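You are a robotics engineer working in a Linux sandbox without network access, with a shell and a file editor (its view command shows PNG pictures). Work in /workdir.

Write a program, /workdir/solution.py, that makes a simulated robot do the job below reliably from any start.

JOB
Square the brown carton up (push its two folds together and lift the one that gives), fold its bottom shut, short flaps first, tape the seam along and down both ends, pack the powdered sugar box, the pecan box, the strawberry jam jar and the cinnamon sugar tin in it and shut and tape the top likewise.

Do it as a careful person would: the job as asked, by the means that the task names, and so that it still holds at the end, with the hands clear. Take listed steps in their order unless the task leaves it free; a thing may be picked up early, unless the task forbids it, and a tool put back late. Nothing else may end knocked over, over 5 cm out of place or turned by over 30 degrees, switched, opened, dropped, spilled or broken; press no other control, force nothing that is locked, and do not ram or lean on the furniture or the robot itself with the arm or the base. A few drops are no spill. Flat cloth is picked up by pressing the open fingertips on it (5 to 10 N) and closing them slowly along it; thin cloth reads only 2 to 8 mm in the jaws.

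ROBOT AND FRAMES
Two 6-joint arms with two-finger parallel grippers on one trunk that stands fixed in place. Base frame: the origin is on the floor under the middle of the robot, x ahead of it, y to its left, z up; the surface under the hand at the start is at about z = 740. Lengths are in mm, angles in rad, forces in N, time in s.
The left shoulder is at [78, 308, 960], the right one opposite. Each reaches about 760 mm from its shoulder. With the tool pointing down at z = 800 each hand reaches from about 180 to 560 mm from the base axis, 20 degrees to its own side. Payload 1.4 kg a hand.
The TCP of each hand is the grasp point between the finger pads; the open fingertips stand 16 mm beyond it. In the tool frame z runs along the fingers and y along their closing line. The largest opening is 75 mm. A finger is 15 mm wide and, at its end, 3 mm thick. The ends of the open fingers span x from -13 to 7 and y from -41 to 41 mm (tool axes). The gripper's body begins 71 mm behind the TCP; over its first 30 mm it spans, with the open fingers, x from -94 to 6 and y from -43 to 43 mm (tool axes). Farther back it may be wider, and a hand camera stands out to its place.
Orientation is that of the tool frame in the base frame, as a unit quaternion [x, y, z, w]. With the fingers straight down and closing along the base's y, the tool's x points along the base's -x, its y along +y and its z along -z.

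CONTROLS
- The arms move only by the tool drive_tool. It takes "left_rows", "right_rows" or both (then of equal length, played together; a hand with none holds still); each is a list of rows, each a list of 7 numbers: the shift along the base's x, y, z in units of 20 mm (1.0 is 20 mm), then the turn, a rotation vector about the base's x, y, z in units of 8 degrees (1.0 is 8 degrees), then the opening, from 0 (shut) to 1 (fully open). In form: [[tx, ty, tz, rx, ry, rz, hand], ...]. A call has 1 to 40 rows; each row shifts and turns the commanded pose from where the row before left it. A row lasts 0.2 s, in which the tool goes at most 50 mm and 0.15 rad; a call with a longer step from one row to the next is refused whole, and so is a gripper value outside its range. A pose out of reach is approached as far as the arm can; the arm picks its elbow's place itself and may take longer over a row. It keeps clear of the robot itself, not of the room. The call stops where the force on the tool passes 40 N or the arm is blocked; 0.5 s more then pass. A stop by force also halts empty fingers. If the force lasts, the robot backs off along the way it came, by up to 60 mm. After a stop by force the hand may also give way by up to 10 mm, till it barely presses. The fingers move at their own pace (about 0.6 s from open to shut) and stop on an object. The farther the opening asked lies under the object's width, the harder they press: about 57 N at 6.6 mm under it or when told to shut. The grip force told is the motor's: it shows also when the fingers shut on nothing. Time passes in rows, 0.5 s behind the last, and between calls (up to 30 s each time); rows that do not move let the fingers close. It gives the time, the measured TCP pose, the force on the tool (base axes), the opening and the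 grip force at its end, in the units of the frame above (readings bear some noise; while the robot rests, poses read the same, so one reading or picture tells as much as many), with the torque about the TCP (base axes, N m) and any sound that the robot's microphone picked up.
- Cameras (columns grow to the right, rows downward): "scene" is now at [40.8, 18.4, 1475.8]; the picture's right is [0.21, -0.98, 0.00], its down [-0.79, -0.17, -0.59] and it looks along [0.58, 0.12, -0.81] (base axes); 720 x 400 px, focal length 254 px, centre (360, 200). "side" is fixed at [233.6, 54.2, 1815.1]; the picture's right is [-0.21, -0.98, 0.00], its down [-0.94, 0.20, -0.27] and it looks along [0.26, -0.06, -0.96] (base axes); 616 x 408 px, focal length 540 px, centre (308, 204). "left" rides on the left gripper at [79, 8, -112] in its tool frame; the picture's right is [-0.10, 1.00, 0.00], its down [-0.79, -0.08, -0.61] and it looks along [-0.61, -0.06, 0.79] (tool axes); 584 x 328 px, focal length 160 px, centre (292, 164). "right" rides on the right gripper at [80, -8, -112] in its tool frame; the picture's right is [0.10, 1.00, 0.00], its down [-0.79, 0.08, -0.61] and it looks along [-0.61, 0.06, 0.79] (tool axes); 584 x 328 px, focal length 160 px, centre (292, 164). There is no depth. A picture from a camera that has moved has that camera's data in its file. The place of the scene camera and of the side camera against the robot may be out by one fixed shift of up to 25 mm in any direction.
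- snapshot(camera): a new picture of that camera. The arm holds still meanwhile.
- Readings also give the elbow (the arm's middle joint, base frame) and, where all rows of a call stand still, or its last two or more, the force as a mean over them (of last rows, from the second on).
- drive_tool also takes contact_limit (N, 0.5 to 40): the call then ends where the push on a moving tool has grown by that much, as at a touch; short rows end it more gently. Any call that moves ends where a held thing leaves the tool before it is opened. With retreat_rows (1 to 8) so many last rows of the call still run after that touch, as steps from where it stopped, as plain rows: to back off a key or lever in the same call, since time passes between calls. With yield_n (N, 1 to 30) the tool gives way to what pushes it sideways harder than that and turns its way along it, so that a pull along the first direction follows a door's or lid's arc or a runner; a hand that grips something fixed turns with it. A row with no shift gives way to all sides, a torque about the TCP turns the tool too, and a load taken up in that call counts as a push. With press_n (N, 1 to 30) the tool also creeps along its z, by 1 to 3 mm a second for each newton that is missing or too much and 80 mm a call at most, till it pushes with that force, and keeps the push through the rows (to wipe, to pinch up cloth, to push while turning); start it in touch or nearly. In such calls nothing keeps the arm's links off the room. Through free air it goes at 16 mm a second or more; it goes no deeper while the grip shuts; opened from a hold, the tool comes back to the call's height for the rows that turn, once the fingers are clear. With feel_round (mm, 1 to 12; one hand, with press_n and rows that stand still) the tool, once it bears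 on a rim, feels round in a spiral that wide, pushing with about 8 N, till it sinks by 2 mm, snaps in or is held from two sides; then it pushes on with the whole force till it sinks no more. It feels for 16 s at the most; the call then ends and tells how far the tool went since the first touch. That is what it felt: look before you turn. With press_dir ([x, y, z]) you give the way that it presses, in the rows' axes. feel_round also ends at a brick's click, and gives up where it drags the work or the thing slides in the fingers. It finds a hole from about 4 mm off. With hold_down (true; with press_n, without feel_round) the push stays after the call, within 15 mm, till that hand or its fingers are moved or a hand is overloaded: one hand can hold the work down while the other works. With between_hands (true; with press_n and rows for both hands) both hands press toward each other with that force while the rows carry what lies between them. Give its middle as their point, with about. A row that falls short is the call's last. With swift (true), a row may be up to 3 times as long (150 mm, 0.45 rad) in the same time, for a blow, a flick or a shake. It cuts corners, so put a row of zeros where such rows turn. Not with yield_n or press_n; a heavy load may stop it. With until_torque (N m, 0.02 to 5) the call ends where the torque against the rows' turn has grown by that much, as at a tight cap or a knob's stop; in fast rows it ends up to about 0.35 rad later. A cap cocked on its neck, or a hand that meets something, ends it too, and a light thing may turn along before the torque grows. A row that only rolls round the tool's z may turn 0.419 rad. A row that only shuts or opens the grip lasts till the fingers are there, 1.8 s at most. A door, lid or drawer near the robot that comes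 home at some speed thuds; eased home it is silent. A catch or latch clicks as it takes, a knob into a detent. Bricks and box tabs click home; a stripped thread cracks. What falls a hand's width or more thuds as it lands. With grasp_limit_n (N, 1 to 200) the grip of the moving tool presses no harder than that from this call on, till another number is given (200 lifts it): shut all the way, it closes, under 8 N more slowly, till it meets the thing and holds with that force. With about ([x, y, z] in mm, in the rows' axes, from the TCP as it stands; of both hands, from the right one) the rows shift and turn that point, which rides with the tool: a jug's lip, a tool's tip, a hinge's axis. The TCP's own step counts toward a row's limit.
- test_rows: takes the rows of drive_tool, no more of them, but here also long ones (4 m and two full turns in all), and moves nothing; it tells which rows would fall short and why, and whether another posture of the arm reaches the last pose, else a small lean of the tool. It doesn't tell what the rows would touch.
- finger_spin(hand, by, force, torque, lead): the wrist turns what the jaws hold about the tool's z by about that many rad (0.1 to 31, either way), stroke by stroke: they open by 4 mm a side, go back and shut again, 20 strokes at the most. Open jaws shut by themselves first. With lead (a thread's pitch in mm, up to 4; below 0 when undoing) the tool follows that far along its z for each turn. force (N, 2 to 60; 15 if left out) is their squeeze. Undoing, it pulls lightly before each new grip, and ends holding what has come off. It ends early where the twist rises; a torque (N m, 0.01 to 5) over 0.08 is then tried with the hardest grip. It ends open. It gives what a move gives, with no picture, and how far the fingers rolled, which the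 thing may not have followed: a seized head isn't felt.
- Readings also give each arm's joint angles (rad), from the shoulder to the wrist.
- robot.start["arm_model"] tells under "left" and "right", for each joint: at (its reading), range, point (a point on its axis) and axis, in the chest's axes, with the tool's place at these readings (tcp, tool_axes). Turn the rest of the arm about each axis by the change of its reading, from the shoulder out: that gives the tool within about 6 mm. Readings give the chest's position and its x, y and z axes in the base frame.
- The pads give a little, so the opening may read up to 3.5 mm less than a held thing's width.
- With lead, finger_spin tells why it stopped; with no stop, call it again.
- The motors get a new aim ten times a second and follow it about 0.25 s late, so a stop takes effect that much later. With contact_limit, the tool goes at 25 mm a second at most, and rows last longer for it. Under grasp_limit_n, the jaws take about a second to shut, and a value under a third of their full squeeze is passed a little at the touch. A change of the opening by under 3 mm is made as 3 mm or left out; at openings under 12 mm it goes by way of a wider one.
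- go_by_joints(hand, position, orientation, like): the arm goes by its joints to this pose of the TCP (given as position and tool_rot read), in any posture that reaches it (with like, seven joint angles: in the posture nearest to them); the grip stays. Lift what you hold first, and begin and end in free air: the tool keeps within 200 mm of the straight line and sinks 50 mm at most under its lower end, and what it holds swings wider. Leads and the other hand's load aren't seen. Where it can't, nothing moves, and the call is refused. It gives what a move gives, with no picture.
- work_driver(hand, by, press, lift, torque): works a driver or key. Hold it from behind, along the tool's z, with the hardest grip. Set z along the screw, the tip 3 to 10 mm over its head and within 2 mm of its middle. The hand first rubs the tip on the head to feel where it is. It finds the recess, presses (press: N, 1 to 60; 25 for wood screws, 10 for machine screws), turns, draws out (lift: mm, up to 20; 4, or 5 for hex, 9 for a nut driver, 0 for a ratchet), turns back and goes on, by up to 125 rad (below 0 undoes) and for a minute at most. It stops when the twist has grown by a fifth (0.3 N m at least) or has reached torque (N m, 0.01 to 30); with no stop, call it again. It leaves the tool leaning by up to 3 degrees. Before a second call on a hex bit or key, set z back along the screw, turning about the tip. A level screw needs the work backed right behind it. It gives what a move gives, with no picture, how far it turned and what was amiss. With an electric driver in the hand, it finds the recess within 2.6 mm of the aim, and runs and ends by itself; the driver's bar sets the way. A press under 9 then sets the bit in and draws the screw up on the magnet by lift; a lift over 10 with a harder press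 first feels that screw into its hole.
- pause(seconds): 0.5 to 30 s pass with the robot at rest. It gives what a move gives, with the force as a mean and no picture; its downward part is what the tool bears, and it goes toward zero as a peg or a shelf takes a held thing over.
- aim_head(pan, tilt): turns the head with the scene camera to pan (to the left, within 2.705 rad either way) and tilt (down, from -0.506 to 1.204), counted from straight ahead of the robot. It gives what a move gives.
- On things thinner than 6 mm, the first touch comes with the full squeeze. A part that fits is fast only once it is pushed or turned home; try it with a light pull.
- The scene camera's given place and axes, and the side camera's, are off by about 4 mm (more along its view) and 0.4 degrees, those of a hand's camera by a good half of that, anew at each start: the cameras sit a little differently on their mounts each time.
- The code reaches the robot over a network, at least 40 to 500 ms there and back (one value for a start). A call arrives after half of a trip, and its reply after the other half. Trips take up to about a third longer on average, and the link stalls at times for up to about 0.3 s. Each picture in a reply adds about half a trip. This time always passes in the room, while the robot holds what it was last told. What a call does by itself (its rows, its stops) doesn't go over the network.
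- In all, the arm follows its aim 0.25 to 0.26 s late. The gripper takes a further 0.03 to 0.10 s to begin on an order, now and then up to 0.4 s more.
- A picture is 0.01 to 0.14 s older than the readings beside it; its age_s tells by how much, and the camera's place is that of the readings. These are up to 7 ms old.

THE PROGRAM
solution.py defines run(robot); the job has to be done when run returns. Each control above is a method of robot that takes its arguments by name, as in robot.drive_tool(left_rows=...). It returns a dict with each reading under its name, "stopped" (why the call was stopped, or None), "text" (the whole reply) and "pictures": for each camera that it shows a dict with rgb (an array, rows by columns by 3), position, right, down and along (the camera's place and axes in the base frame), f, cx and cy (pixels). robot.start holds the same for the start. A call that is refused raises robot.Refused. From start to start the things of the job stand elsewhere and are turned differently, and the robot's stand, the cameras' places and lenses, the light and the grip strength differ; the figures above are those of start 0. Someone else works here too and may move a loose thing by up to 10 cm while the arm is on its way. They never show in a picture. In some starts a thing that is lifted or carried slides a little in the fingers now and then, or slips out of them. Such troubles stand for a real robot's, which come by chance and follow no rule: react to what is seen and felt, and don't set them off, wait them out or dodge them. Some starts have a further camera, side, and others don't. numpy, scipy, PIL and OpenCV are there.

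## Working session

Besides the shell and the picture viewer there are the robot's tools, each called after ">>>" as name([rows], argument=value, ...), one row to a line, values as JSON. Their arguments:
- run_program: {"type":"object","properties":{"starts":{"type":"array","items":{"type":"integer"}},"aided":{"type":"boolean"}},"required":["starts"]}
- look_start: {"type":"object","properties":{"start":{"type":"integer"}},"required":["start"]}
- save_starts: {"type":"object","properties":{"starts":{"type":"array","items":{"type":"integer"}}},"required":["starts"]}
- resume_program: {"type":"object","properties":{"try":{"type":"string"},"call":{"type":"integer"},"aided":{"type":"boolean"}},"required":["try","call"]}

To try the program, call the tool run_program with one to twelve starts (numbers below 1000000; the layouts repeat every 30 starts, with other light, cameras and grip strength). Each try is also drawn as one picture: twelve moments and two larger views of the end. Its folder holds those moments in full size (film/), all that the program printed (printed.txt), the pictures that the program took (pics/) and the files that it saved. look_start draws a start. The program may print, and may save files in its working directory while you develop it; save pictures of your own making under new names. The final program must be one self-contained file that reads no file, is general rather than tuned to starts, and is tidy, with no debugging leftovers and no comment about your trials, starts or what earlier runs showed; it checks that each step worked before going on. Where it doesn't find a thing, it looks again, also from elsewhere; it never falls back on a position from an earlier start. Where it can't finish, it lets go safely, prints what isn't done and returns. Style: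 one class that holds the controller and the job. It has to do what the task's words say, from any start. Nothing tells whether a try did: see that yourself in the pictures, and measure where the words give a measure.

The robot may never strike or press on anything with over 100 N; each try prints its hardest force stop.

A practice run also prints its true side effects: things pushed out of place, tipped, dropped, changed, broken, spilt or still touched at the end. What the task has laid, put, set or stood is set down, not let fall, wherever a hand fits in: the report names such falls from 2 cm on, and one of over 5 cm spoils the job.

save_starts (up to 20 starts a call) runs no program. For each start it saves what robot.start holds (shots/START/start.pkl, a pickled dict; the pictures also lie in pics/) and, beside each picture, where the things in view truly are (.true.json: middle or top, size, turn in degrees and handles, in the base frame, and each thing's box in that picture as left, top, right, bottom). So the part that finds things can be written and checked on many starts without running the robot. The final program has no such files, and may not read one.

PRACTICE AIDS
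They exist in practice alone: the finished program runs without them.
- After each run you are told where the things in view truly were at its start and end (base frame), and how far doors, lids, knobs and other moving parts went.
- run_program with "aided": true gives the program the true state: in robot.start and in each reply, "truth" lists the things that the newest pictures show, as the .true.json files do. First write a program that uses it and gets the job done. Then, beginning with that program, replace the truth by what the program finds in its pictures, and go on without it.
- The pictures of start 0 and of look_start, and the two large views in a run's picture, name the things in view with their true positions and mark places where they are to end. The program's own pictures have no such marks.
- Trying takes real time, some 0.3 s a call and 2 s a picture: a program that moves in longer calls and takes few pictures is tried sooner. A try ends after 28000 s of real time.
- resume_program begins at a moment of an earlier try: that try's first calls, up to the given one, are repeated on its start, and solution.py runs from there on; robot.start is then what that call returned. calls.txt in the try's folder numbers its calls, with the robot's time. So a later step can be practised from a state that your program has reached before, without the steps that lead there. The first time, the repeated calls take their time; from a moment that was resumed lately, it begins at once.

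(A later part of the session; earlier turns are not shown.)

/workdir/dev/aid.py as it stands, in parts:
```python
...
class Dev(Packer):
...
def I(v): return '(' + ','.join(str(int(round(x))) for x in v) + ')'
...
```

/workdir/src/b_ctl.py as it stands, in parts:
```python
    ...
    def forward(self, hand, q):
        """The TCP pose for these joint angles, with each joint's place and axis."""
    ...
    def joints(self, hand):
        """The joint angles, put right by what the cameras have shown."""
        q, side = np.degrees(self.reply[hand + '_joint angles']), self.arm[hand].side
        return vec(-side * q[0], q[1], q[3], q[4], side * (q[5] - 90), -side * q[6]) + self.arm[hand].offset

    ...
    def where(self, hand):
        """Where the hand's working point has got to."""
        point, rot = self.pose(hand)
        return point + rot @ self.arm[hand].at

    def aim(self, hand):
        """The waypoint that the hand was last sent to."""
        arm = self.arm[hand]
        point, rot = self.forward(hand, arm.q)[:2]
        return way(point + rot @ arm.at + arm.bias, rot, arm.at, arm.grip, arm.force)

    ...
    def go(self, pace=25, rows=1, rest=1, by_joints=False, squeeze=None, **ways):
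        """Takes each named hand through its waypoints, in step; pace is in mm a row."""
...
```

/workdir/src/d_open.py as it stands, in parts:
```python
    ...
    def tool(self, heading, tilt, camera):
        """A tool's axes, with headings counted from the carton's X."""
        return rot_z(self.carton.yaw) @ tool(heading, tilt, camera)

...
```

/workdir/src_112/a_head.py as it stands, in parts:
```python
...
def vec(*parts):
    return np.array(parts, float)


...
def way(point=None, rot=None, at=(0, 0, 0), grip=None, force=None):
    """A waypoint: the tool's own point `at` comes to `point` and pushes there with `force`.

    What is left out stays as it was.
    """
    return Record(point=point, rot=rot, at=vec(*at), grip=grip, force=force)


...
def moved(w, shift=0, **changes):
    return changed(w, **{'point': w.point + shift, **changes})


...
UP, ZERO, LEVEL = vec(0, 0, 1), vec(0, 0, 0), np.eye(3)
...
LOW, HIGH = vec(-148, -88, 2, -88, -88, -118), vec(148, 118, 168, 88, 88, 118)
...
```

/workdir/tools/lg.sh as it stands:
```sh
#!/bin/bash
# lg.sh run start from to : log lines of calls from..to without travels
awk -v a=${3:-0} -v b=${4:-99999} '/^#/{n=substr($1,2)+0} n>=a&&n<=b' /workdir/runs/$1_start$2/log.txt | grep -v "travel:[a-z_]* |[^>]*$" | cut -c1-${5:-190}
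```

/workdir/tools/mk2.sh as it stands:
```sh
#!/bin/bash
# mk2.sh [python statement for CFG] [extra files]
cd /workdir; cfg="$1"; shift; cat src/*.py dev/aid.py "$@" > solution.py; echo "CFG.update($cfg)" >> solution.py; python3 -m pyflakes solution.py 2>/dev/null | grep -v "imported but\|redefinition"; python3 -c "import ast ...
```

>>> resume_program(try="109_start102", call=792, aided=true)

```text
start 102: the program ran to its end; ended at 1635 s after 53 calls; force stops 0; side effects: gc gun is still touched; powdered sugar box was let fall 2 cm into its place; strawberry jam jar was let fall 3 cm into its place; picture: runs/113_start102/film.png
truly, at the start (base frame, mm): brown carton middle [496.0, -242.0, 742.0], turned -88.0 degrees; powdered sugar box middle [555.0, -36.0, 762.0], turned 90.0 degrees; brown carton inside top [447.0, -243.0, 813.0], turned -88.0 degrees; pecan box middle [555.0, 60.0, 760.0], turned 90.0 degrees; strawberry jam jar middle [457.0, -36.0, 766.0], turned 90.0 degrees; cinnamon sugar tin middle [457.0, 60.0, 764.0], turned 90.0 degrees; brown carton front bottom flap middle [405.0, -244.0, 742.0], turned to 0.0 degrees (shut 90.0, open 0.0); brown carton back bottom flap middle [409.0, -384.0, 751.0], turned to 0.0 degrees (shut 90.0, open 0.0); brown carton left bottom flap middle [408.0, -214.0, 748.0], turned to 0.0 degrees (shut 90.0, open 0.0); brown carton back wall middle [500.0, -382.0, 751.0], turned to 178.0 degrees (shut 90.0, open 0.0); brown carton left wall middle [495.0, -212.0, 748.0], turned to 2.0 degrees (shut 90.0, open 0.0); yellow napkin middle [486.0, 549.0, 764.0], its own corners [[453.0, 579.0, 741.0], [474.0, 431.0, 745.0], [515.0, 575.0, 799.0], [494.0, 673.0, 729.0]], 22% lying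 open; brown carton left top flap middle [583.0, -209.0, 748.0], turned to 0.0 degrees (shut 90.0, open 0.0); brown carton front top flap middle [587.0, -239.0, 742.0], turned to 0.0 degrees (shut 90.0, open 0.0); brown carton back top flap middle [592.0, -379.0, 751.0], turned to 0.0 degrees (shut 90.0, open 0.0); red tape gun middle [469.0, -568.0, 769.0], turned -9.0 degrees
truly, at the end (base frame, mm): brown carton middle [347.0, -268.0, 797.0], turned 112.0 degrees; pecan box middle [462.0, -262.0, 763.0], turned 25.0 degrees; cinnamon sugar tin middle [416.0, -286.0, 767.0], turned 159.0 degrees; red tape gun middle [491.0, -404.0, 1054.0], turned 119.0 degrees; brown carton right top flap middle [389.0, -176.0, 849.0], turned to 90.0 degrees (shut 90.0, open 0.0); brown carton right wall middle [374.0, -143.0, 797.0], turned to 87.3 degrees (shut 90.0, open 0.0); brown carton back top flap middle [445.0, -221.0, 853.0], turned to 90.3 degrees (shut 90.0, open 0.0); brown carton front top flap middle [380.0, -254.0, 853.0], turned to 90.3 degrees (shut 90.0, open 0.0); brown carton back wall middle [478.0, -208.0, 797.0], turned to 92.7 degrees (shut 90.0, open 0.0); brown carton left top flap middle [436.0, -300.0, 849.0], turned to 90.0 degrees (shut 90.0, open 0.0); toppings tray middle [507.0, 12.0, 746.0], turned 90.0 degrees; carton leaflet middle [754.0, -122.0, 873.0], turned -96.0 degrees
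truly, parts that move: brown carton front bottom flap turns from 90 (shut) to 0 (open) degrees: 0 at the start, 0 to 0 on the way, 0 at the end; brown carton back bottom flap turns from 90 (shut) to 0 (open) degrees: 0 at the start, 0 to 90 on the way, 90 at the end; brown carton left bottom flap turns from 90 (shut) to 0 (open) degrees: 0 at the start, 0 to 0 on the way, 0 at the end; brown carton back wall turns from 90 (shut) to 0 (open) degrees: 178 at the start, 92.7 to 178 on the way, 92.7 at the end; brown carton left wall turns from 90 (shut) to 0 (open) degrees: 2 at the start, 2 to 87.3 on the way, 87.3 at the end; brown carton left top flap turns from 90 (shut) to 0 (open) degrees: 0 at the start, 0 to 90.1 on the way, 90 at the end; brown carton front top flap turns from 90 (shut) to 0 (open) degrees: 0 at the start, 0 to 90.4 on the way, 90.3 at the end; brown carton back top flap turns from 90 (shut) to 0 (open) degrees: 0 at the start, 0 to 90.3 on the way, 90.3 at the end
folo@792 end@845 real 74s cpu 6 | c 412,-238,57 yaw -68 th 93
```

```bash
cd /workdir; grep -n "reach" runs/113_start102/log.txt | cut -c1-330; grep -c go_by_joints runs/113_start102/calls.txt;  tools/lg.sh 113 102 812 830 200
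```

```text
0
#814 take_gun:11 r(462,-202,33) e(-1,3,4) F(1,0,0) w75 | c 412,-238,57 yaw -68 th 93 
#815 take_gun:14 r(466,-201,34) e(3,4,5) F(0,-1,0) w22 | c 412,-238,57 yaw -68 th 93 
#816 take_gun:22 r(451,-205,38) e(1,5,-6) F(-1,-1,1) w22 R(515,-15,32) | c 412,-238,57 yaw -68 th 93 
  #818 hold (1,-2,1) (0,-2,-1)
  #823 look s61 r(95,-3,31)d(0,-4,-4) R(88,-4,35) err(9,13,0,-1) 
#825 roll_seam:6 r(91,-2,5) e(-4,-6,-6) F(0,0,-6) w22 R(84,-4,10) | c 412,-238,57 yaw -68 th 93   >>heard: rip
  #826 look s57 r(92,-4,5)d(0,-1,0) R(84,-4,10) err(9,13,0,0) 
#827 roll_seam:9 r(47,1,5) e(-10,-5,-6) F(0,-1,-4) w22 R(40,1,10) | c 412,-238,57 yaw -68 th 93   >>heard: rip
  #828 look s56 r(47,0,4)d(-1,-1,-1) R(40,1,10) err(9,13,0,-1) 
#829 roll_seam:10 r(9,1,3) e(-11,-6,-8) F(0,-2,-3) w22 R(3,2,10) | c 412,-238,57 yaw -68 th 93   >>heard: rip
#830 roll_seam:11 r(126,7,60) e(1,4,0) F(0,-2,3) w22 R(119,8,63) | c 412,-238,57 yaw -68 th 93   >>heard: snap
  #831 look s58 R(119,8,63) err(9,13,0,0) 
   tape scene {} #.
  #832 hold (1,-1,0) (0,-2,-1)
  #836 look s62 r(99,0,32)d(-1,0,-1) R(95,0,37) err(9,13,0,0) 
```

```bash
cd /workdir; cat > dev/x_short.py <<'E'
LOWEST_AIM = LOW + vec(1, 1, 1, .5, .5, .5)
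def run(robot):
    s = Dev(robot); s.carton = None
    def show(tag): print(tag, s.n, I(s.where('right') - s.aim('right').point), I(s.where('left') - s.aim('left').point), [l[:150] for l in s.reply['text'].split('\n') if 'reach' in l])
    home = way(vec(380, -400, 1050), tool(-20, 40, 160)); lh = way(vec(380, 400, 1050), tool(20, 40, 200))
    s.go(30, by_joints=True, right=home, left=lh); show('home')
    far = way(vec(760, -560, 1250), tool(-20, 80, 160))
    s.go(25, by_joints=True, right=[far, home], left=[moved(lh, UP * 60), lh]); show('back')
    s.go(25, by_joints=True, right=far); show('far')
    s.go(25, by_joints=True, right=home); show('back')
E
tools/mk2.sh "bad=9,travels=True" dev/x_short.py
```

```text
(no output)
```

>>> run_program(starts=[102], aided=true)

```text
start 102: the program crashed; ended at 16 s after 3 calls; force stops 0; side effects: none; picture: runs/114_start102/film.png
truly, at the start (base frame, mm): brown carton middle [496.0, -242.0, 742.0], turned -88.0 degrees; powdered sugar box middle [555.0, -36.0, 762.0], turned 90.0 degrees; brown carton inside top [447.0, -243.0, 813.0], turned -88.0 degrees; pecan box middle [555.0, 60.0, 760.0], turned 90.0 degrees; strawberry jam jar middle [457.0, -36.0, 766.0], turned 90.0 degrees; cinnamon sugar tin middle [457.0, 60.0, 764.0], turned 90.0 degrees; brown carton front bottom flap middle [405.0, -244.0, 742.0], turned to 0.0 degrees (shut 90.0, open 0.0); brown carton back bottom flap middle [409.0, -384.0, 751.0], turned to 0.0 degrees (shut 90.0, open 0.0); brown carton left bottom flap middle [408.0, -214.0, 748.0], turned to 0.0 degrees (shut 90.0, open 0.0); brown carton back wall middle [500.0, -382.0, 751.0], turned to 178.0 degrees (shut 90.0, open 0.0); brown carton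 left wall middle [495.0, -212.0, 748.0], turned to 2.0 degrees (shut 90.0, open 0.0); yellow napkin middle [486.0, 549.0, 764.0], its own corners [[453.0, 579.0, 741.0], [474.0, 431.0, 745.0], [515.0, 575.0, 799.0], [494.0, 673.0, 729.0]], 22% lying open; brown carton left top flap middle [583.0, -209.0, 748.0], turned to 0.0 degrees (shut 90.0, open 0.0); brown carton front top flap middle [587.0, -239.0, 742.0], turned to 0.0 degrees (shut 90.0, open 0.0); brown carton back top flap middle [592.0, -379.0, 751.0], turned to 0.0 degrees (shut 90.0, open 0.0); red tape gun middle [469.0, -568.0, 769.0], turned -9.0 degrees
truly, at the end (base frame, mm): brown carton middle [496.0, -242.0, 742.0], turned -88.0 degrees; powdered sugar box middle [555.0, -36.0, 762.0], turned 90.0 degrees; brown carton inside top [447.0, -243.0, 813.0], turned -88.0 degrees; pecan box middle [555.0, 60.0, 760.0], turned 90.0 degrees; strawberry jam jar middle [457.0, -36.0, 766.0], turned 90.0 degrees; cinnamon sugar tin middle [457.0, 60.0, 764.0], turned 90.0 degrees; yellow napkin middle [486.0, 549.0, 764.0], its own corners [[453.0, 579.0, 741.0], [474.0, 431.0, 745.0], [515.0, 575.0, 799.0], [494.0, 673.0, 729.0]], 22% lying open
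truly, parts that move: brown carton front bottom flap turns from 90 (shut) to 0 (open) degrees: 0 at the start, 0 to 0 on the way, 0 at the end; brown carton back bottom flap turns from 90 (shut) to 0 (open) degrees: 0 at the start, 0 to 0 on the way, 0 at the end; brown carton left bottom flap turns from 90 (shut) to 0 (open) degrees: 0 at the start, 0 to 0 on the way, 0 at the end; brown carton back wall turns from 90 (shut) to 0 (open) degrees: 178 at the start, 178 to 178 on the way, 178 at the end; brown carton left wall turns from 90 (shut) to 0 (open) degrees: 2 at the start, 2 to 2 on the way, 2 at the end; brown carton left top flap turns from 90 (shut) to 0 (open) degrees: 0 at the start, 0 to 0 on the way, 0 at the end; brown carton front top flap turns from 90 (shut) to 0 (open) degrees: 0 at the start, 0 to 0 on the way, 0 at the end; brown carton back top flap turns from 90 (shut) to 0 (open) degrees: 0 at the start, 0 to 0 on the way, 0 at the end
home 1 (-2,1,3) (-2,1,2) []
back 2 (-1,1,2) (-2,0,0) []
Traceback (most recent call last):
  File "solution.py", line 2433, in run
    s.go(25, by_joints=True, right=far); show('far')
    ~~~~^^^^^^^^^^^^^^^^^^^^^^^^^^^^^^^
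  File "solution.py", line 396, in go
    self.play(plan, rest, squeeze)
    ~~~~~~~~~^^^^^^^^^^^^^^^^^^^^^
  File "solution.py", line 433, in play
    raise Trouble(stop.split(';')[0])
<run_path>.Trouble: stopped in row 20 (right hand): the arm was blocked
```

```bash
cd /workdir; cut -c1-420 runs/114_start102/log.txt
```

```text
#1 run:4 l(378,401,1052) e(-2,1,2) F(1,0,-1) w75 r(378,-399,1053) e(-2,1,3) F(1,0,-1) w75 | c 498,-312,6 yaw -88 th 2 
#2 run:6 l(378,400,1050) e(-2,0,0) F(0,0,0) w75 r(379,-399,1052) e(-1,1,2) F(1,0,-1) w75 | c 498,-312,6 yaw -88 th 2 
#3 run:7 l(378,400,1049) e(-2,0,-1) F(0,0,0) w75 r(676,-526,1212) e(-4,4,27) F(2,-1,-2) w75   >>stopped in row 20 (right hand): the arm was blocked; the commanded pose is now the measured one
```

View /workdir/runs/114_start102/film.png

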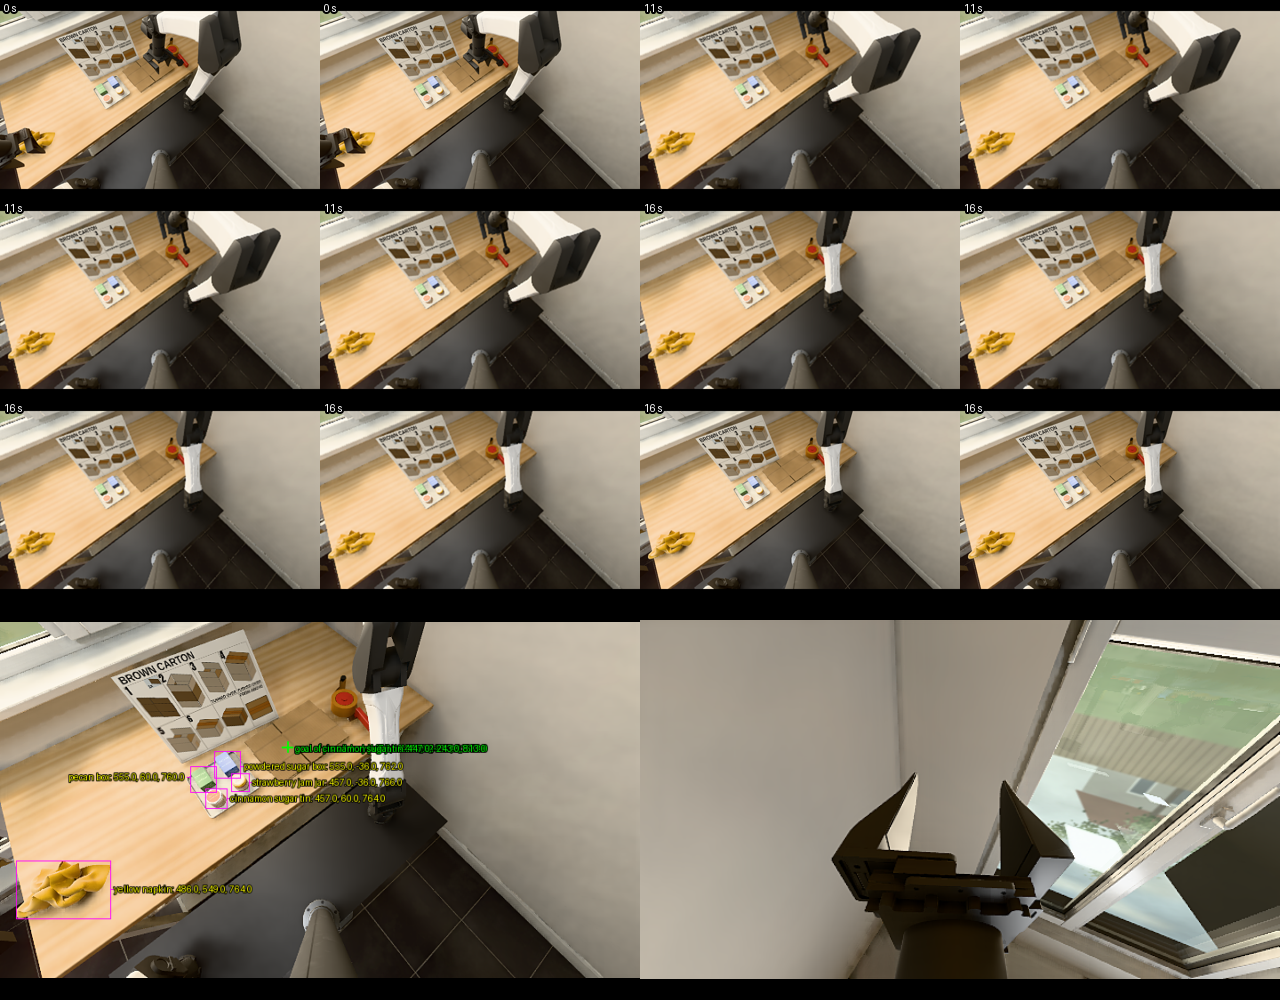

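```bash
cd /workdir; cat > dev/x_short.py <<'E'
HIGH[3] = 100
def run(robot):
    s = Dev(robot); s.carton = None
    def show(tag): print(tag, s.n, I(s.where('right') - s.aim('right').point), I(s.where('left') - s.aim('left').point), I(s.joints('right')))
    home = way(vec(380, -400, 1050), tool(-20, 20, 160)); lh = way(vec(380, 400, 1050), tool(20, 40, 200))
    s.go(30, by_joints=True, right=home, left=lh); show('home')
    q = s.arm['right'].q.copy(); q[3] = 96
    far = way(*s.forward('right', q)[:2])
    s.go(25, by_joints=True, right=[far, moved(far, vec(20, -30, 0)), home], left=[moved(lh, UP * 60), lh, lh]); show('back')
    s.go(25, by_joints=True, right=far); show('far')
    s.go(25, by_joints=True, right=home); show('back')
E
tools/mk2.sh "bad=9,travels=True" dev/x_short.py
```

```text
(no output)
```

>>> run_program(starts=[102], aided=true)

```text
start 102: the program ran to its end; ended at 63 s after 71 calls; force stops 0; side effects: none; picture: runs/115_start102/film.png
truly, at the start (base frame, mm): brown carton middle [496.0, -242.0, 742.0], turned -88.0 degrees; powdered sugar box middle [555.0, -36.0, 762.0], turned 90.0 degrees; brown carton inside top [447.0, -243.0, 813.0], turned -88.0 degrees; pecan box middle [555.0, 60.0, 760.0], turned 90.0 degrees; strawberry jam jar middle [457.0, -36.0, 766.0], turned 90.0 degrees; cinnamon sugar tin middle [457.0, 60.0, 764.0], turned 90.0 degrees; brown carton front bottom flap middle [405.0, -244.0, 742.0], turned to 0.0 degrees (shut 90.0, open 0.0); brown carton back bottom flap middle [409.0, -384.0, 751.0], turned to 0.0 degrees (shut 90.0, open 0.0); brown carton left bottom flap middle [408.0, -214.0, 748.0], turned to 0.0 degrees (shut 90.0, open 0.0); brown carton back wall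 middle [500.0, -382.0, 751.0], turned to 178.0 degrees (shut 90.0, open 0.0); brown carton left wall middle [495.0, -212.0, 748.0], turned to 2.0 degrees (shut 90.0, open 0.0); yellow napkin middle [486.0, 549.0, 764.0], its own corners [[453.0, 579.0, 741.0], [474.0, 431.0, 745.0], [515.0, 575.0, 799.0], [494.0, 673.0, 729.0]], 22% lying open; brown carton left top flap middle [583.0, -209.0, 748.0], turned to 0.0 degrees (shut 90.0, open 0.0); brown carton front top flap middle [587.0, -239.0, 742.0], turned to 0.0 degrees (shut 90.0, open 0.0); brown carton back top flap middle [592.0, -379.0, 751.0], turned to 0.0 degrees (shut 90.0, open 0.0); red tape gun middle [469.0, -568.0, 769.0], turned -9.0 degrees
truly, at the end (base frame, mm): brown carton middle [496.0, -242.0, 742.0], turned -88.0 degrees; powdered sugar box middle [555.0, -36.0, 762.0], turned 90.0 degrees; brown carton inside top [447.0, -243.0, 813.0], turned -88.0 degrees; pecan box middle [555.0, 60.0, 760.0], turned 90.0 degrees; strawberry jam jar middle [457.0, -36.0, 766.0], turned 90.0 degrees; cinnamon sugar tin middle [457.0, 60.0, 764.0], turned 90.0 degrees; brown carton back bottom flap middle [409.0, -384.0, 751.0], turned to 0.0 degrees (shut 90.0, open 0.0); brown carton back wall middle [500.0, -382.0, 751.0], turned to 178.0 degrees (shut 90.0, open 0.0); yellow napkin middle [486.0, 549.0, 764.0], its own corners [[453.0, 579.0, 741.0], [474.0, 431.0, 745.0], [515.0, 575.0, 799.0], [494.0, 673.0, 729.0]], 22% lying open; brown carton front bottom flap middle [405.0, -244.0, 742.0], turned to 0.0 degrees (shut 90.0, open 0.0); red tape gun middle [469.0, -568.0, 769.0], turned -9.0 degrees; brown carton left bottom flap middle [408.0, -214.0, 748.0], turned to 0.0 degrees (shut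 90.0, open 0.0); brown carton back top flap middle [592.0, -379.0, 751.0], turned to 0.0 degrees (shut 90.0, open 0.0); brown carton left wall middle [495.0, -212.0, 748.0], turned to 2.0 degrees (shut 90.0, open 0.0); brown carton front top flap middle [587.0, -239.0, 742.0], turned to 0.0 degrees (shut 90.0, open 0.0); brown carton left top flap middle [583.0, -209.0, 748.0], turned to 0.0 degrees (shut 90.0, open 0.0)
truly, parts that move: brown carton front bottom flap turns from 90 (shut) to 0 (open) degrees: 0 at the start, 0 to 0 on the way, 0 at the end; brown carton back bottom flap turns from 90 (shut) to 0 (open) degrees: 0 at the start, 0 to 0 on the way, 0 at the end; brown carton left bottom flap turns from 90 (shut) to 0 (open) degrees: 0 at the start, 0 to 0 on the way, 0 at the end; brown carton back wall turns from 90 (shut) to 0 (open) degrees: 178 at the start, 178 to 178 on the way, 178 at the end; brown carton left wall turns from 90 (shut) to 0 (open) degrees: 2 at the start, 2 to 2 on the way, 2 at the end; brown carton left top flap turns from 90 (shut) to 0 (open) degrees: 0 at the start, 0 to 0 on the way, 0 at the end; brown carton front top flap turns from 90 (shut) to 0 (open) degrees: 0 at the start, 0 to 0 on the way, 0 at the end; brown carton back top flap turns from 90 (shut) to 0 (open) degrees: 0 at the start, 0 to 0 on the way, 0 at the end
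home 1 (0,0,0) (-2,0,3) (-17,7,81,72,-1,3)
back 30 (-1,1,0) (0,-1,0) (-17,7,81,72,-1,3)
far 52 (35,-9,-7) (-1,-1,0) (-17,6,82,87,-1,3)
back 71 (-5,3,-3) (-1,-1,-1) (-17,6,83,72,-1,3)
```

```bash
cd /workdir; cut -c1-300 runs/115_start102/log.txt; cat runs/115_start102/calls.txt
```

```text
#1 run:4 l(378,400,1053) e(-2,0,3) F(1,0,-1) w75 r(380,-400,1050) e(0,0,0) F(0,0,0) w75 | c 498,-312,6 yaw -88 th 2 
#2 run:7 l(383,401,1100) e(3,1,50) F(17,5,-19) w75 r(322,-383,1047) e(-57,17,-3) F(9,-3,-3) w75 | c 498,-312,6 yaw -88 th 2   >>right hand out of reach, approached as far as the arm can: row 4 (row 4: joint 4 at its end (1 is at the shoulder); short by 19.0 mm and 0.087 rad)
#4 run:7 l(381,400,1097) e(1,1,47) F(17,6,-19) w75 r(321,-381,1046) e(-59,19,-4) F(10,-3,-3) w75 | c 498,-312,6 yaw -88 th 2   >>right hand out of reach, approached as far as the arm can: row 1 (row 1: joint 4 at its end (1 is at the shoulder); short by 22.0 mm and 0.07 rad)
#6 run:7 l(381,400,1097) e(1,1,47) F(17,6,-19) w75 r(320,-381,1046) e(-60,19,-4) F(10,-3,-3) w75 | c 498,-312,6 yaw -88 th 2   >>right hand out of reach, approached as far as the arm can: row 1 (row 1: joint 4 at its end (1 is at the shoulder); short by 23.0 mm and 0.07 rad)
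#8 run:7 l(381,401,1098) e(1,1,48) F(17,6,-19) w75 r(320,-381,1046) e(-60,19,-4) F(10,-3,-3) w75 | c 498,-312,6 yaw -88 th 2   >>right hand out of reach, approached as far as the arm can: row 1 (row 1: joint 4 at its end (1 is at the shoulder); short by 22.0 mm and 0.07 rad)
#10 run:7 l(381,401,1098) e(1,1,48) F(17,6,-19) w75 r(320,-381,1046) e(-60,19,-4) F(10,-3,-3) w75 | c 498,-312,6 yaw -88 th 2   >>right hand out of reach, approached as far as the arm can: row 1 (row 1: joint 4 at its end (1 is at the shoulder); short by 17.0 mm and 0.052 rad)
#12 run:7 l(382,400,1098) e(2,0,48) F(17,6,-20) w75 r(320,-380,1046) e(-60,20,-4) F(10,-3,-2) w75 | c 498,-312,6 yaw -88 th 2   >>right hand out of reach, approached as far as the arm can: row 1 (row 1: joint 4 at its end (1 is at the shoulder); short by 18.0 mm and 0.052 rad)
#14 run:7 l(382,400,1098) e(2,0,48) F(17,6,-19) w75 r(320,-380,1046) e(-60,20,-4) F(10,-3,-2) w75 | c 498,-312,6 yaw -88 th 2   >>right hand out of reach, approached as far as the arm can: row 1 (row 1: joint 4 at its end (1 is at the shoulder); short by 18.0 mm and 0.052 rad)
#16 run:7 l(382,400,1098) e(2,0,48) F(17,6,-19) w75 r(320,-380,1046) e(-60,20,-4) F(10,-3,-2) w75 | c 498,-312,6 yaw -88 th 2   >>right hand out of reach, approached as far as the arm can: row 1 (row 1: joint 4 at its end (1 is at the shoulder); short by 18.0 mm and 0.052 rad)
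#18 run:7 l(382,400,1098) e(2,0,48) F(17,6,-20) w75 r(319,-380,1046) e(-61,20,-4) F(10,-3,-2) w75 | c 498,-312,6 yaw -88 th 2   >>right hand out of reach, approached as far as the arm can: row 1 (row 1: joint 4 at its end (1 is at the shoulder); short by 17.0 mm and 0.052 rad)
#20 run:7 l(383,401,1110) e(3,1,60) F(20,7,-24) w75 r(319,-380,1046) e(-61,20,-4) F(10,-3,-2) w75 | c 498,-312,6 yaw -88 th 2   >>right hand out of reach, approached as far as the arm can: row 1 (row 1: joint 4 at its end (1 is at the shoulder); short by 17.0 mm and 0.052 rad)
#22 run:7 l(376,399,1088) e(-4,-1,38) F(17,6,-19) w75 r(319,-381,1046) e(-61,19,-4) F(10,-3,-2) w75 | c 498,-312,6 yaw -88 th 2   >>right hand out of reach, approached as far as the arm can: row 1 (row 1: joint 4 at its end (1 is at the shoulder); short by 8.0 mm and 0.052 rad)
#24 run:7 l(377,399,1063) e(-3,-1,13) F(9,3,-9) w75 r(318,-384,1046) e(-61,16,-4) F(10,-3,-2) w75 | c 498,-312,6 yaw -88 th 2   >>right hand out of reach, approached as far as the arm can: row 1 (row 1: joint 4 at its end (1 is at the shoulder); short by 16.0 mm and 0.052 rad)
#26 run:7 l(374,398,1048) e(-6,-2,-2) F(1,0,0) w75 r(320,-389,1044) e(-60,11,-6) F(10,-1,-2) w75 | c 498,-312,6 yaw -88 th 2   >>right hand out of reach, approached as far as the arm can: row 1 (row 1: joint 4 at its end (1 is at the shoulder); short by 22.0 mm and 0.052 rad)
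#28 run:7 l(379,400,1050) e(0,0,0) F(0,0,0) w75 r(320,-390,1044) e(-60,10,-6) F(10,-1,-3) w75 | c 498,-312,6 yaw -88 th 2   >>right hand out of reach, approached as far as the arm can: row 1 (row 1: joint 4 at its end (1 is at the shoulder); short by 13.0 mm and 0.052 rad)
#30 run:7 l(380,399,1050) e(0,-1,0) F(0,0,0) w75 r(379,-399,1050) e(-1,1,0) F(0,0,0) w75 | c 498,-312,6 yaw -88 th 2 
#31 run:8 r(320,-379,1047) e(36,-9,-7) F(-6,1,4) w75 | c 498,-312,6 yaw -88 th 2   >>right hand out of reach, approached as far as the arm can: row 4 (row 4: joint 4 at its end (1 is at the shoulder); short by 18.0 mm and 0.07 rad)
#33 run:8 r(319,-379,1047) e(36,-9,-7) F(-6,1,4) w75 | c 498,-312,6 yaw -88 th 2   >>right hand out of reach, approached as far as the arm can: row 1 (row 1: joint 4 at its end (1 is at the shoulder); short by 9.0 mm and 0.035 rad)
#35 run:8 r(318,-379,1047) e(35,-9,-7) F(-5,1,4) w75 | c 498,-312,6 yaw -88 th 2   >>right hand out of reach, approached as far as the arm can: row 1 (row 1: joint 4 at its end (1 is at the shoulder); short by 9.0 mm and 0.035 rad)
#37 run:8 r(318,-379,1047) e(35,-9,-7) F(-4,1,3) w75 | c 498,-312,6 yaw -88 th 2   >>right hand out of reach, approached as far as the arm can: row 1 (row 1: joint 4 at its end (1 is at the shoulder); short by 9.0 mm and 0.035 rad)
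#39 run:8 r(318,-379,1047) e(35,-9,-7) F(-2,0,3) w75 | c 498,-312,6 yaw -88 th 2   >>right hand out of reach, approached as far as the arm can: row 1 (row 1: joint 4 at its end (1 is at the shoulder); short by 9.0 mm and 0.035 rad)
#41 run:8 r(318,-379,1047) e(35,-9,-7) F(-2,0,3) w75 | c 498,-312,6 yaw -88 th 2   >>right hand out of reach, approached as far as the arm can: row 1 (row 1: joint 4 at its end (1 is at the shoulder); short by 9.0 mm and 0.035 rad)
#43 run:8 r(318,-379,1047) e(35,-9,-7) F(-2,0,3) w75 | c 498,-312,6 yaw -88 th 2   >>right hand out of reach, approached as far as the arm can: row 1 (row 1: joint 4 at its end (1 is at the shoulder); short by 9.0 mm and 0.035 rad)
#45 run:8 r(318,-379,1047) e(35,-9,-7) F(-2,0,3) w75 | c 498,-312,6 yaw -88 th 2   >>right hand out of reach, approached as far as the arm can: row 1 (row 1: joint 4 at its end (1 is at the shoulder); short by 9.0 mm and 0.035 rad)
#47 run:8 r(318,-379,1047) e(34,-9,-7) F(-2,0,3) w75 | c 498,-312,6 yaw -88 th 2   >>right hand out of reach, approached as far as the arm can: row 1 (row 1: joint 4 at its end (1 is at the shoulder); short by 9.0 mm and 0.035 rad)
#49 run:8 r(318,-379,1047) e(34,-9,-7) F(-2,0,3) w75 | c 498,-312,6 yaw -88 th 2   >>right hand out of reach, approached as far as the arm can: row 1 (row 1: joint 4 at its end (1 is at the shoulder); short by 17.0 mm and 0.052 rad)
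#51 run:8 r(318,-379,1047) e(34,-9,-7) F(-2,0,3) w75 | c 498,-312,6 yaw -88 th 2   >>right hand out of reach, approached as far as the arm can: row 1 (row 1: joint 4 at its end (1 is at the shoulder); short by 16.0 mm and 0.052 rad)
#53 run:9 r(318,-379,1047) e(-62,21,-3) F(10,-4,-1) w75 | c 498,-312,6 yaw -88 th 2   >>right hand out of reach, approached as far as the arm can: row 1 (row 1: joint 4 at its end (1 is at the shoulder); short by 9.0 mm and 0.035 rad)
#55 run:9 r(317,-379,1046) e(-63,21,-4) F(10,-4,-1) w75 | c 498,-312,6 yaw -88 th 2   >>right hand out of reach, approached as far as the arm can: row 1 (row 1: joint 4 at its end (1 is at the shoulder); short by 19.0 mm and 0.07 rad)
#57 run:9 r(316,-378,1045) e(-64,22,-5) F(10,-4,0) w75 | c 498,-312,6 yaw -88 th 2   >>right hand out of reach, approached as far as the arm can: row 1 (row 1: joint 4 at its end (1 is at the shoulder); short by 18.0 mm and 0.07 rad)
#59 run:9 r(316,-378,1045) e(-64,22,-5) F(10,-4,0) w75 | c 498,-312,6 yaw -88 th 2   >>right hand out of reach, approached as far as the arm can: row 1 (row 1: joint 4 at its end (1 is at the shoulder); short by 17.0 mm and 0.052 rad)
#61 run:9 r(316,-378,1045) e(-64,22,-5) F(10,-4,0) w75 | c 498,-312,6 yaw -88 th 2   >>right hand out of reach, approached as far as the arm can: row 1 (row 1: joint 4 at its end (1 is at the shoulder); short by 16.0 mm and 0.052 rad)
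#63 run:9 r(316,-378,1045) e(-64,22,-5) F(10,-4,0) w75 | c 498,-312,6 yaw -88 th 2   >>right hand out of reach, approached as far as the arm can: row 1 (row 1: joint 4 at its end (1 is at the shoulder); short by 16.0 mm and 0.052 rad)
#65 run:9 r(316,-378,1045) e(-64,22,-5) F(10,-4,0) w75 | c 498,-312,6 yaw -88 th 2   >>right hand out of reach, approached as far as the arm can: row 1 (row 1: joint 4 at its end (1 is at the shoulder); short by 16.0 mm and 0.052 rad)
#67 run:9 r(316,-378,1045) e(-64,22,-5) F(10,-4,0) w75 | c 498,-312,6 yaw -88 th 2   >>right hand out of reach, approached as far as the arm can: row 1 (row 1: joint 4 at its end (1 is at the shoulder); short by 16.0 mm and 0.052 rad)
#69 run:9 r(316,-378,1045) e(-64,22,-5) F(10,-4,0) w75 | c 498,-312,6 yaw -88 th 2   >>right hand out of reach, approached as far as the arm can: row 1 (row 1: joint 4 at its end (1 is at the shoulder); short by 15.0 mm and 0.052 rad)
#71 run:9 r(375,-397,1047) e(-5,3,-3) F(0,0,3) w75 | c 498,-312,6 yaw -88 th 2 
1 2.4 s drive_tool
2 3.8 s drive_tool
3 4.7 s go_by_joints
4 5.5 s drive_tool
5 6.3 s go_by_joints
6 7.1 s drive_tool
7 7.9 s go_by_joints
8 8.8 s drive_tool
9 9.6 s go_by_joints
10 10.4 s drive_tool
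11 11.2 s go_by_joints
12 12.2 s drive_tool
13 13.1 s go_by_joints
14 13.9 s drive_tool
15 14.8 s go_by_joints
16 15.7 s drive_tool
17 16.5 s go_by_joints
18 17.3 s drive_tool
19 18.1 s go_by_joints
20 18.9 s drive_tool
21 19.8 s go_by_joints
22 20.6 s drive_tool
23 21.4 s go_by_joints
24 22.3 s drive_tool
25 23.1 s go_by_joints
26 23.9 s drive_tool
27 24.7 s go_by_joints
28 25.5 s drive_tool
29 26.4 s go_by_joints
30 28.0 s drive_tool
31 29.4 s drive_tool
32 30.2 s go_by_joints
33 31.0 s drive_tool
34 31.8 s go_by_joints
35 32.6 s drive_tool
36 33.5 s go_by_joints
37 34.3 s drive_tool
38 35.1 s go_by_joints
39 35.9 s drive_tool
40 36.7 s go_by_joints
41 37.5 s drive_tool
42 38.3 s go_by_joints
43 39.1 s drive_tool
44 40.0 s go_by_joints
45 40.8 s drive_tool
46 41.6 s go_by_joints
47 42.4 s drive_tool
48 43.3 s go_by_joints
49 44.1 s drive_tool
50 44.9 s go_by_joints
51 45.7 s drive_tool
52 46.5 s go_by_joints
53 47.3 s drive_tool
54 48.1 s go_by_joints
55 48.9 s drive_tool
56 49.8 s go_by_joints
57 50.8 s drive_tool
58 51.7 s go_by_joints
59 52.5 s drive_tool
60 53.3 s go_by_joints
61 54.1 s drive_tool
62 55.0 s go_by_joints
63 55.8 s drive_tool
64 56.6 s go_by_joints
65 57.4 s drive_tool
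66 58.2 s go_by_joints
67 59.0 s drive_tool
68 59.9 s go_by_joints
69 60.7 s drive_tool
70 61.5 s go_by_joints
71 63.1 s drive_tool
```

```bash
cd /workdir; cp -r src src_116; tools/mk2.sh "bad=12"; timeout 250 python3 dev/dry.py 3 17 2>&1 | cut -c1-250
```

```text
EXC AttributeError("'types.SimpleNamespace' object has no attrib 3  [-50,-50,0]gun [ 530. -595.] stop 18 tube [ 470. -136.] -83 edge 331 push 35 10  4s
EXC AttributeError("'types.SimpleNamespace' object has no attrib 17  [0,0,-14][-50,25,0]gun [ 530. -634.] stop 26 tube [ 458. -262.] -88 edge 332 push 35 10  7s
```

>>> run_program(starts=[140,141,142,143,144,145,146,147,148,149], aided=true)

```text
start 140: the program ran to its end; ended at 2038 s after 934 calls; force stops 0; side effects: none; picture: runs/116_start140/film.png
truly, at the start (base frame, mm): brown carton middle [483.0, -237.0, 742.0], turned -68.0 degrees; powdered sugar box middle [450.0, 59.0, 762.0], turned 176.0 degrees; brown carton inside top [437.0, -256.0, 813.0], turned -68.0 degrees; pecan box middle [355.0, 66.0, 760.0], turned 176.0 degrees; strawberry jam jar middle [444.0, -39.0, 766.0], turned 176.0 degrees; cinnamon sugar tin middle [348.0, -32.0, 764.0], turned 176.0 degrees; brown carton left bottom flap middle [391.0, -242.0, 748.0], turned to 0.0 degrees (shut 90.0, open 0.0); brown carton front bottom flap middle [399.0, -272.0, 742.0], turned to 0.0 degrees (shut 90.0, open 0.0); yellow napkin middle [486.0, 499.0, 764.0], its own corners [[453.0, 529.0, 741.0], [474.0, 381.0, 745.0], [515.0, 525.0, 799.0], [494.0, 623.0, 729.0]], 22% lying open; brown carton left wall middle [471.0, -209.0, 748.0], turned to 2.0 degrees (shut 90.0, open 0.0); brown carton back bottom flap middle [452.0, -401.0, 751.0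], turned to 0.0 degrees (shut 90.0, open 0.0); brown carton back wall middle [536.0, -366.0, 751.0], turned to 178.0 degrees (shut 90.0, open 0.0); brown carton left top flap middle [552.0, -176.0, 748.0], turned to 0.0 degrees (shut 90.0, open 0.0); brown carton front top flap middle [567.0, -202.0, 742.0], turned to 0.0 degrees (shut 90.0, open 0.0); toppings tray middle [399.0, 14.0, 746.0], turned 176.0 degrees; brown carton back top flap middle [621.0, -331.0, 751.0], turned to 0.0 degrees (shut 90.0, open 0.0)
truly, at the end (base frame, mm): brown carton middle [484.0, -199.0, 797.0], turned -57.0 degrees; powdered sugar box middle [420.0, -287.0, 765.0], turned 35.0 degrees; brown carton inside top [424.0, -238.0, 748.0], turned -57.0 degrees; pecan box middle [362.0, -213.0, 763.0], turned 35.0 degrees; strawberry jam jar middle [462.0, -257.0, 769.0], turned -175.0 degrees; cinnamon sugar tin middle [414.0, -189.0, 767.0], turned -5.0 degrees; brown carton back top flap middle [390.0, -253.0, 853.0], turned to 89.8 degrees (shut 90.0, open 0.0); brown carton right top flap middle [459.0, -291.0, 849.0], turned to 89.7 degrees (shut 90.0, open 0.0); brown carton back wall middle [360.0, -273.0, 797.0], turned to 87.7 degrees (shut 90.0, open 0.0); brown carton right wall middle [477.0, -321.0, 797.0], turned to 92.3 degrees (shut 90.0, open 0.0); brown carton front top flap middle [454.0, -219.0, 853.0], turned to 90.0 degrees (shut 90.0, open 0.0); yellow napkin middle [486.0, 499.0, 764.0], its own corners [[453.0, 529.0, 741.0], [474.0, 381.0, 745.0], [515.0, 525.0, 799.0], [494.0, 623.0, 729.0]], 22% lying open; brown carton left top flap middle [385.0, -181.0, 849.0], turned to 89.7 degrees (shut 90.0, open 0.0); brown carton back bottom flap middle [390.0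, -253.0, 742.0], turned to 90.0 degrees (shut 90.0, open 0.0); red tape gun middle [493.0, -635.0, 769.0], turned 23.0 degrees; brown carton left wall middle [366.0, -150.0, 797.0], turned to 92.3 degrees (shut 90.0, open 0.0)
truly, parts that move: brown carton left bottom flap turns from 90 (shut) to 0 (open) degrees: 0 at the start, 0 to 157.9 on the way, 89.7 at the end; brown carton front bottom flap turns from 90 (shut) to 0 (open) degrees: 0 at the start, 0 to 90.4 on the way, 89.9 at the end; brown carton left wall turns from 90 (shut) to 0 (open) degrees: 2 at the start, 2 to 135 on the way, 92.3 at the end; brown carton back bottom flap turns from 90 (shut) to 0 (open) degrees: 0 at the start, -1.6 to 90.4 on the way, 90 at the end; brown carton back wall turns from 90 (shut) to 0 (open) degrees: 178 at the start, 45 to 178 on the way, 87.7 at the end; brown carton left top flap turns from 90 (shut) to 0 (open) degrees: 0 at the start, -1.5 to 149.7 on the way, 89.7 at the end; brown carton front top flap turns from 90 (shut) to 0 (open) degrees: 0 at the start, -0.9 to 90.4 on the way, 90 at the end; brown carton back top flap turns from 90 (shut) to 0 (open) degrees: 0 at the start, -4.6 to 90.4 on the way, 89.8 at the end
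Trouble with "tape the bottom": the roller has slipped off the carton
The carton is packed, and taped at both ends.
fith@0 meha@6 lata@22 sqca@39 stca@103 fosh@132 fosh@149 folo@165 tabo@238 tabo@281! fica@385 tabo@386 tabo@462 tuca@480 path@502 path@522 path@548 path@566 path@592 path@622 fosh@649 fosh@666 folo@683 tato@771 tato@812 tato@908 puta@912 end@934 real 1246s cpu 99 | c 422,-236,57 yaw -57 th 88

start 141: the program ran to its end; ended at 1713 s after 854 calls; force stops 0; side effects: none; picture: runs/116_start141/film.png
truly, at the start (base frame, mm): brown carton middle [431.0, -176.0, 742.0], turned -63.0 degrees; powdered sugar box middle [359.0, 239.0, 762.0], turned -124.0 degrees; brown carton inside top [387.0, -199.0, 813.0], turned -63.0 degrees; pecan box middle [305.0, 159.0, 760.0], turned -124.0 degrees; strawberry jam jar middle [440.0, 184.0, 766.0], turned -124.0 degrees; cinnamon sugar tin middle [386.0, 104.0, 764.0], turned -124.0 degrees; brown carton left bottom flap middle [339.0, -189.0, 748.0], turned to 0.0 degrees (shut 90.0, open 0.0); brown carton front bottom flap middle [350.0, -218.0, 742.0], turned to 0.0 degrees (shut 90.0, open 0.0); brown carton left wall middle [417.0, -149.0, 748.0], turned to 2.0 degrees (shut 90.0, open 0.0); brown carton back bottom flap middle [414.0, -342.0, 751.0], turned to 0.0 degrees (shut 90.0, open 0.0); brown carton back wall middle [495.0, -300.0, 751.0], turned to 178.0 degrees (shut 90.0, open 0.0); brown carton left top flap middle [495.0, -109.0, 748.0], turned to 0.0 degrees (shut 90.0, open 0.0); brown carton front top flap middle [512.0, -134.0, 742.0], turned to 0.0 degrees (shut 90.0, open 0.0); toppings tray middle [371.0, 172.0, 746.0], turned -124.0 degrees; brown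 carton back top flap middle [576.0, -258.0, 751.0], turned to 0.0 degrees (shut 90.0, open 0.0); carton leaflet middle [755.0, -246.0, 873.0], turned -83.0 degrees
truly, at the end (base frame, mm): brown carton middle [501.0, -186.0, 797.0], turned -60.0 degrees; powdered sugar box middle [424.0, -279.0, 765.0], turned 27.0 degrees; brown carton inside top [438.0, -222.0, 748.0], turned -60.0 degrees; pecan box middle [379.0, -200.0, 763.0], turned -147.0 degrees; strawberry jam jar middle [472.0, -249.0, 769.0], turned -87.0 degrees; cinnamon sugar tin middle [430.0, -169.0, 767.0], turned -141.0 degrees; brown carton back top flap middle [405.0, -237.0, 853.0], turned to 89.8 degrees (shut 90.0, open 0.0); brown carton right top flap middle [471.0, -277.0, 849.0], turned to 89.8 degrees (shut 90.0, open 0.0); yellow napkin middle [436.0, 499.0, 764.0], its own corners [[403.0, 529.0, 741.0], [424.0, 381.0, 745.0], [465.0, 525.0, 799.0], [444.0, 623.0, 729.0]], 22% lying open; brown carton back wall middle [374.0, -254.0, 797.0], turned to 88.6 degrees (shut 90.0, open 0.0); brown carton right wall middle [488.0, -309.0, 797.0], turned to 91.4 degrees (shut 90.0, open 0.0); red tape gun middle [439.0, -594.0, 769.0], turned 1.0 degrees; brown carton front top flap middle [470.0, -204.0, 853.0], turned to 90.1 degrees (shut 90.0, open 0.0); brown carton left top flap middle [404.0, -163.0, 849.0], turned to 89.8 degrees (shut 90.0, open 0.0); brown carton back bottom flap middle [405.0, -237.0, 742.0], turned to 90.0 degrees (shut 90.0, open 0.0); brown carton left wall middle [387.0, -132.0, 797.0], turned to 91.4 degrees (shut 90.0, open 0.0)
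truly, parts that move: brown carton left bottom flap turns from 90 (shut) to 0 (open) degrees: 0 at the start, -0.1 to 154.1 on the way, 89.7 at the end; brown carton front bottom flap turns from 90 (shut) to 0 (open) degrees: 0 at the start, -1.6 to 90.4 on the way, 90 at the end; brown carton left wall turns from 90 (shut) to 0 (open) degrees: 2 at the start, 2 to 135 on the way, 91.4 at the end; brown carton back bottom flap turns from 90 (shut) to 0 (open) degrees: 0 at the start, -3.1 to 90.4 on the way, 90 at the end; brown carton back wall turns from 90 (shut) to 0 (open) degrees: 178 at the start, 45 to 178 on the way, 88.6 at the end; brown carton left top flap turns from 90 (shut) to 0 (open) degrees: 0 at the start, -0.5 to 146.4 on the way, 89.8 at the end; brown carton front top flap turns from 90 (shut) to 0 (open) degrees: 0 at the start, -1.6 to 90.4 on the way, 90.1 at the end; brown carton back top flap turns from 90 (shut) to 0 (open) degrees: 0 at the start, -0.8 to 90.3 on the way, 89.8 at the end
The carton is packed, and taped at both ends.
fith@0 meha@6 lata@22 sqca@38 stca@80 fosh@114 fosh@129 folo@145 tabo@220 tabo@261 tabo@354 tuca@358 path@381 path@423 path@447 path@469 path@496 path@515 path@540 fosh@585 fosh@602 folo@617 tato@693 tato@738 tato@828 puta@832 end@854 real 1039s cpu 86 | c 437,-220,57 yaw -60 th 89

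start 142: the program ran to its end; ended at 1629 s after 888 calls; force stops 0; side effects: none; picture: runs/116_start142/film.png
truly, at the start (base frame, mm): brown carton middle [470.0, -240.0, 742.0], turned -97.0 degrees; powdered sugar box middle [599.0, 141.0, 762.0], turned -167.0 degrees; brown carton inside top [421.0, -234.0, 813.0], turned -97.0 degrees; pecan box middle [505.0, 119.0, 760.0], turned -167.0 degrees; strawberry jam jar middle [621.0, 45.0, 766.0], turned -167.0 degrees; cinnamon sugar tin middle [528.0, 23.0, 764.0], turned -167.0 degrees; brown carton left bottom flap middle [387.0, -200.0, 748.0], turned to 0.0 degrees (shut 90.0, open 0.0); brown carton front bottom flap middle [380.0, -229.0, 742.0], turned to 0.0 degrees (shut 90.0, open 0.0); yellow napkin middle [486.0, 449.0, 764.0], its own corners [[453.0, 479.0, 741.0], [474.0, 331.0, 745.0], [515.0, 475.0, 799.0], [494.0, 573.0, 729.0]], 22% lying open; brown carton left wall middle [474.0, -210.0, 748.0], turned to 2.0 degrees (shut 90.0, open 0.0); brown carton back bottom flap middle [363.0, -368.0, 751.0], turned to 0.0 degrees (shut 90.0, open 0.0); brown carton back wall middle [454.0, -379.0, 751.0], turned to 178.0 degrees (shut 90.0, open 0.0); brown carton left top flap middle [561.0, -220.0, 748.0], turned to 0.0 degrees (shut 90.0, open 0.0); brown carton front top flap middle [561.0, -251.0, 742.0], turned to 0.0 degrees (shut 90.0, open 0.0); brown carton back top flap middle [545.0, -389.0, 751.0], turned to 0.0 degrees (shut 90.0, open 0.0)
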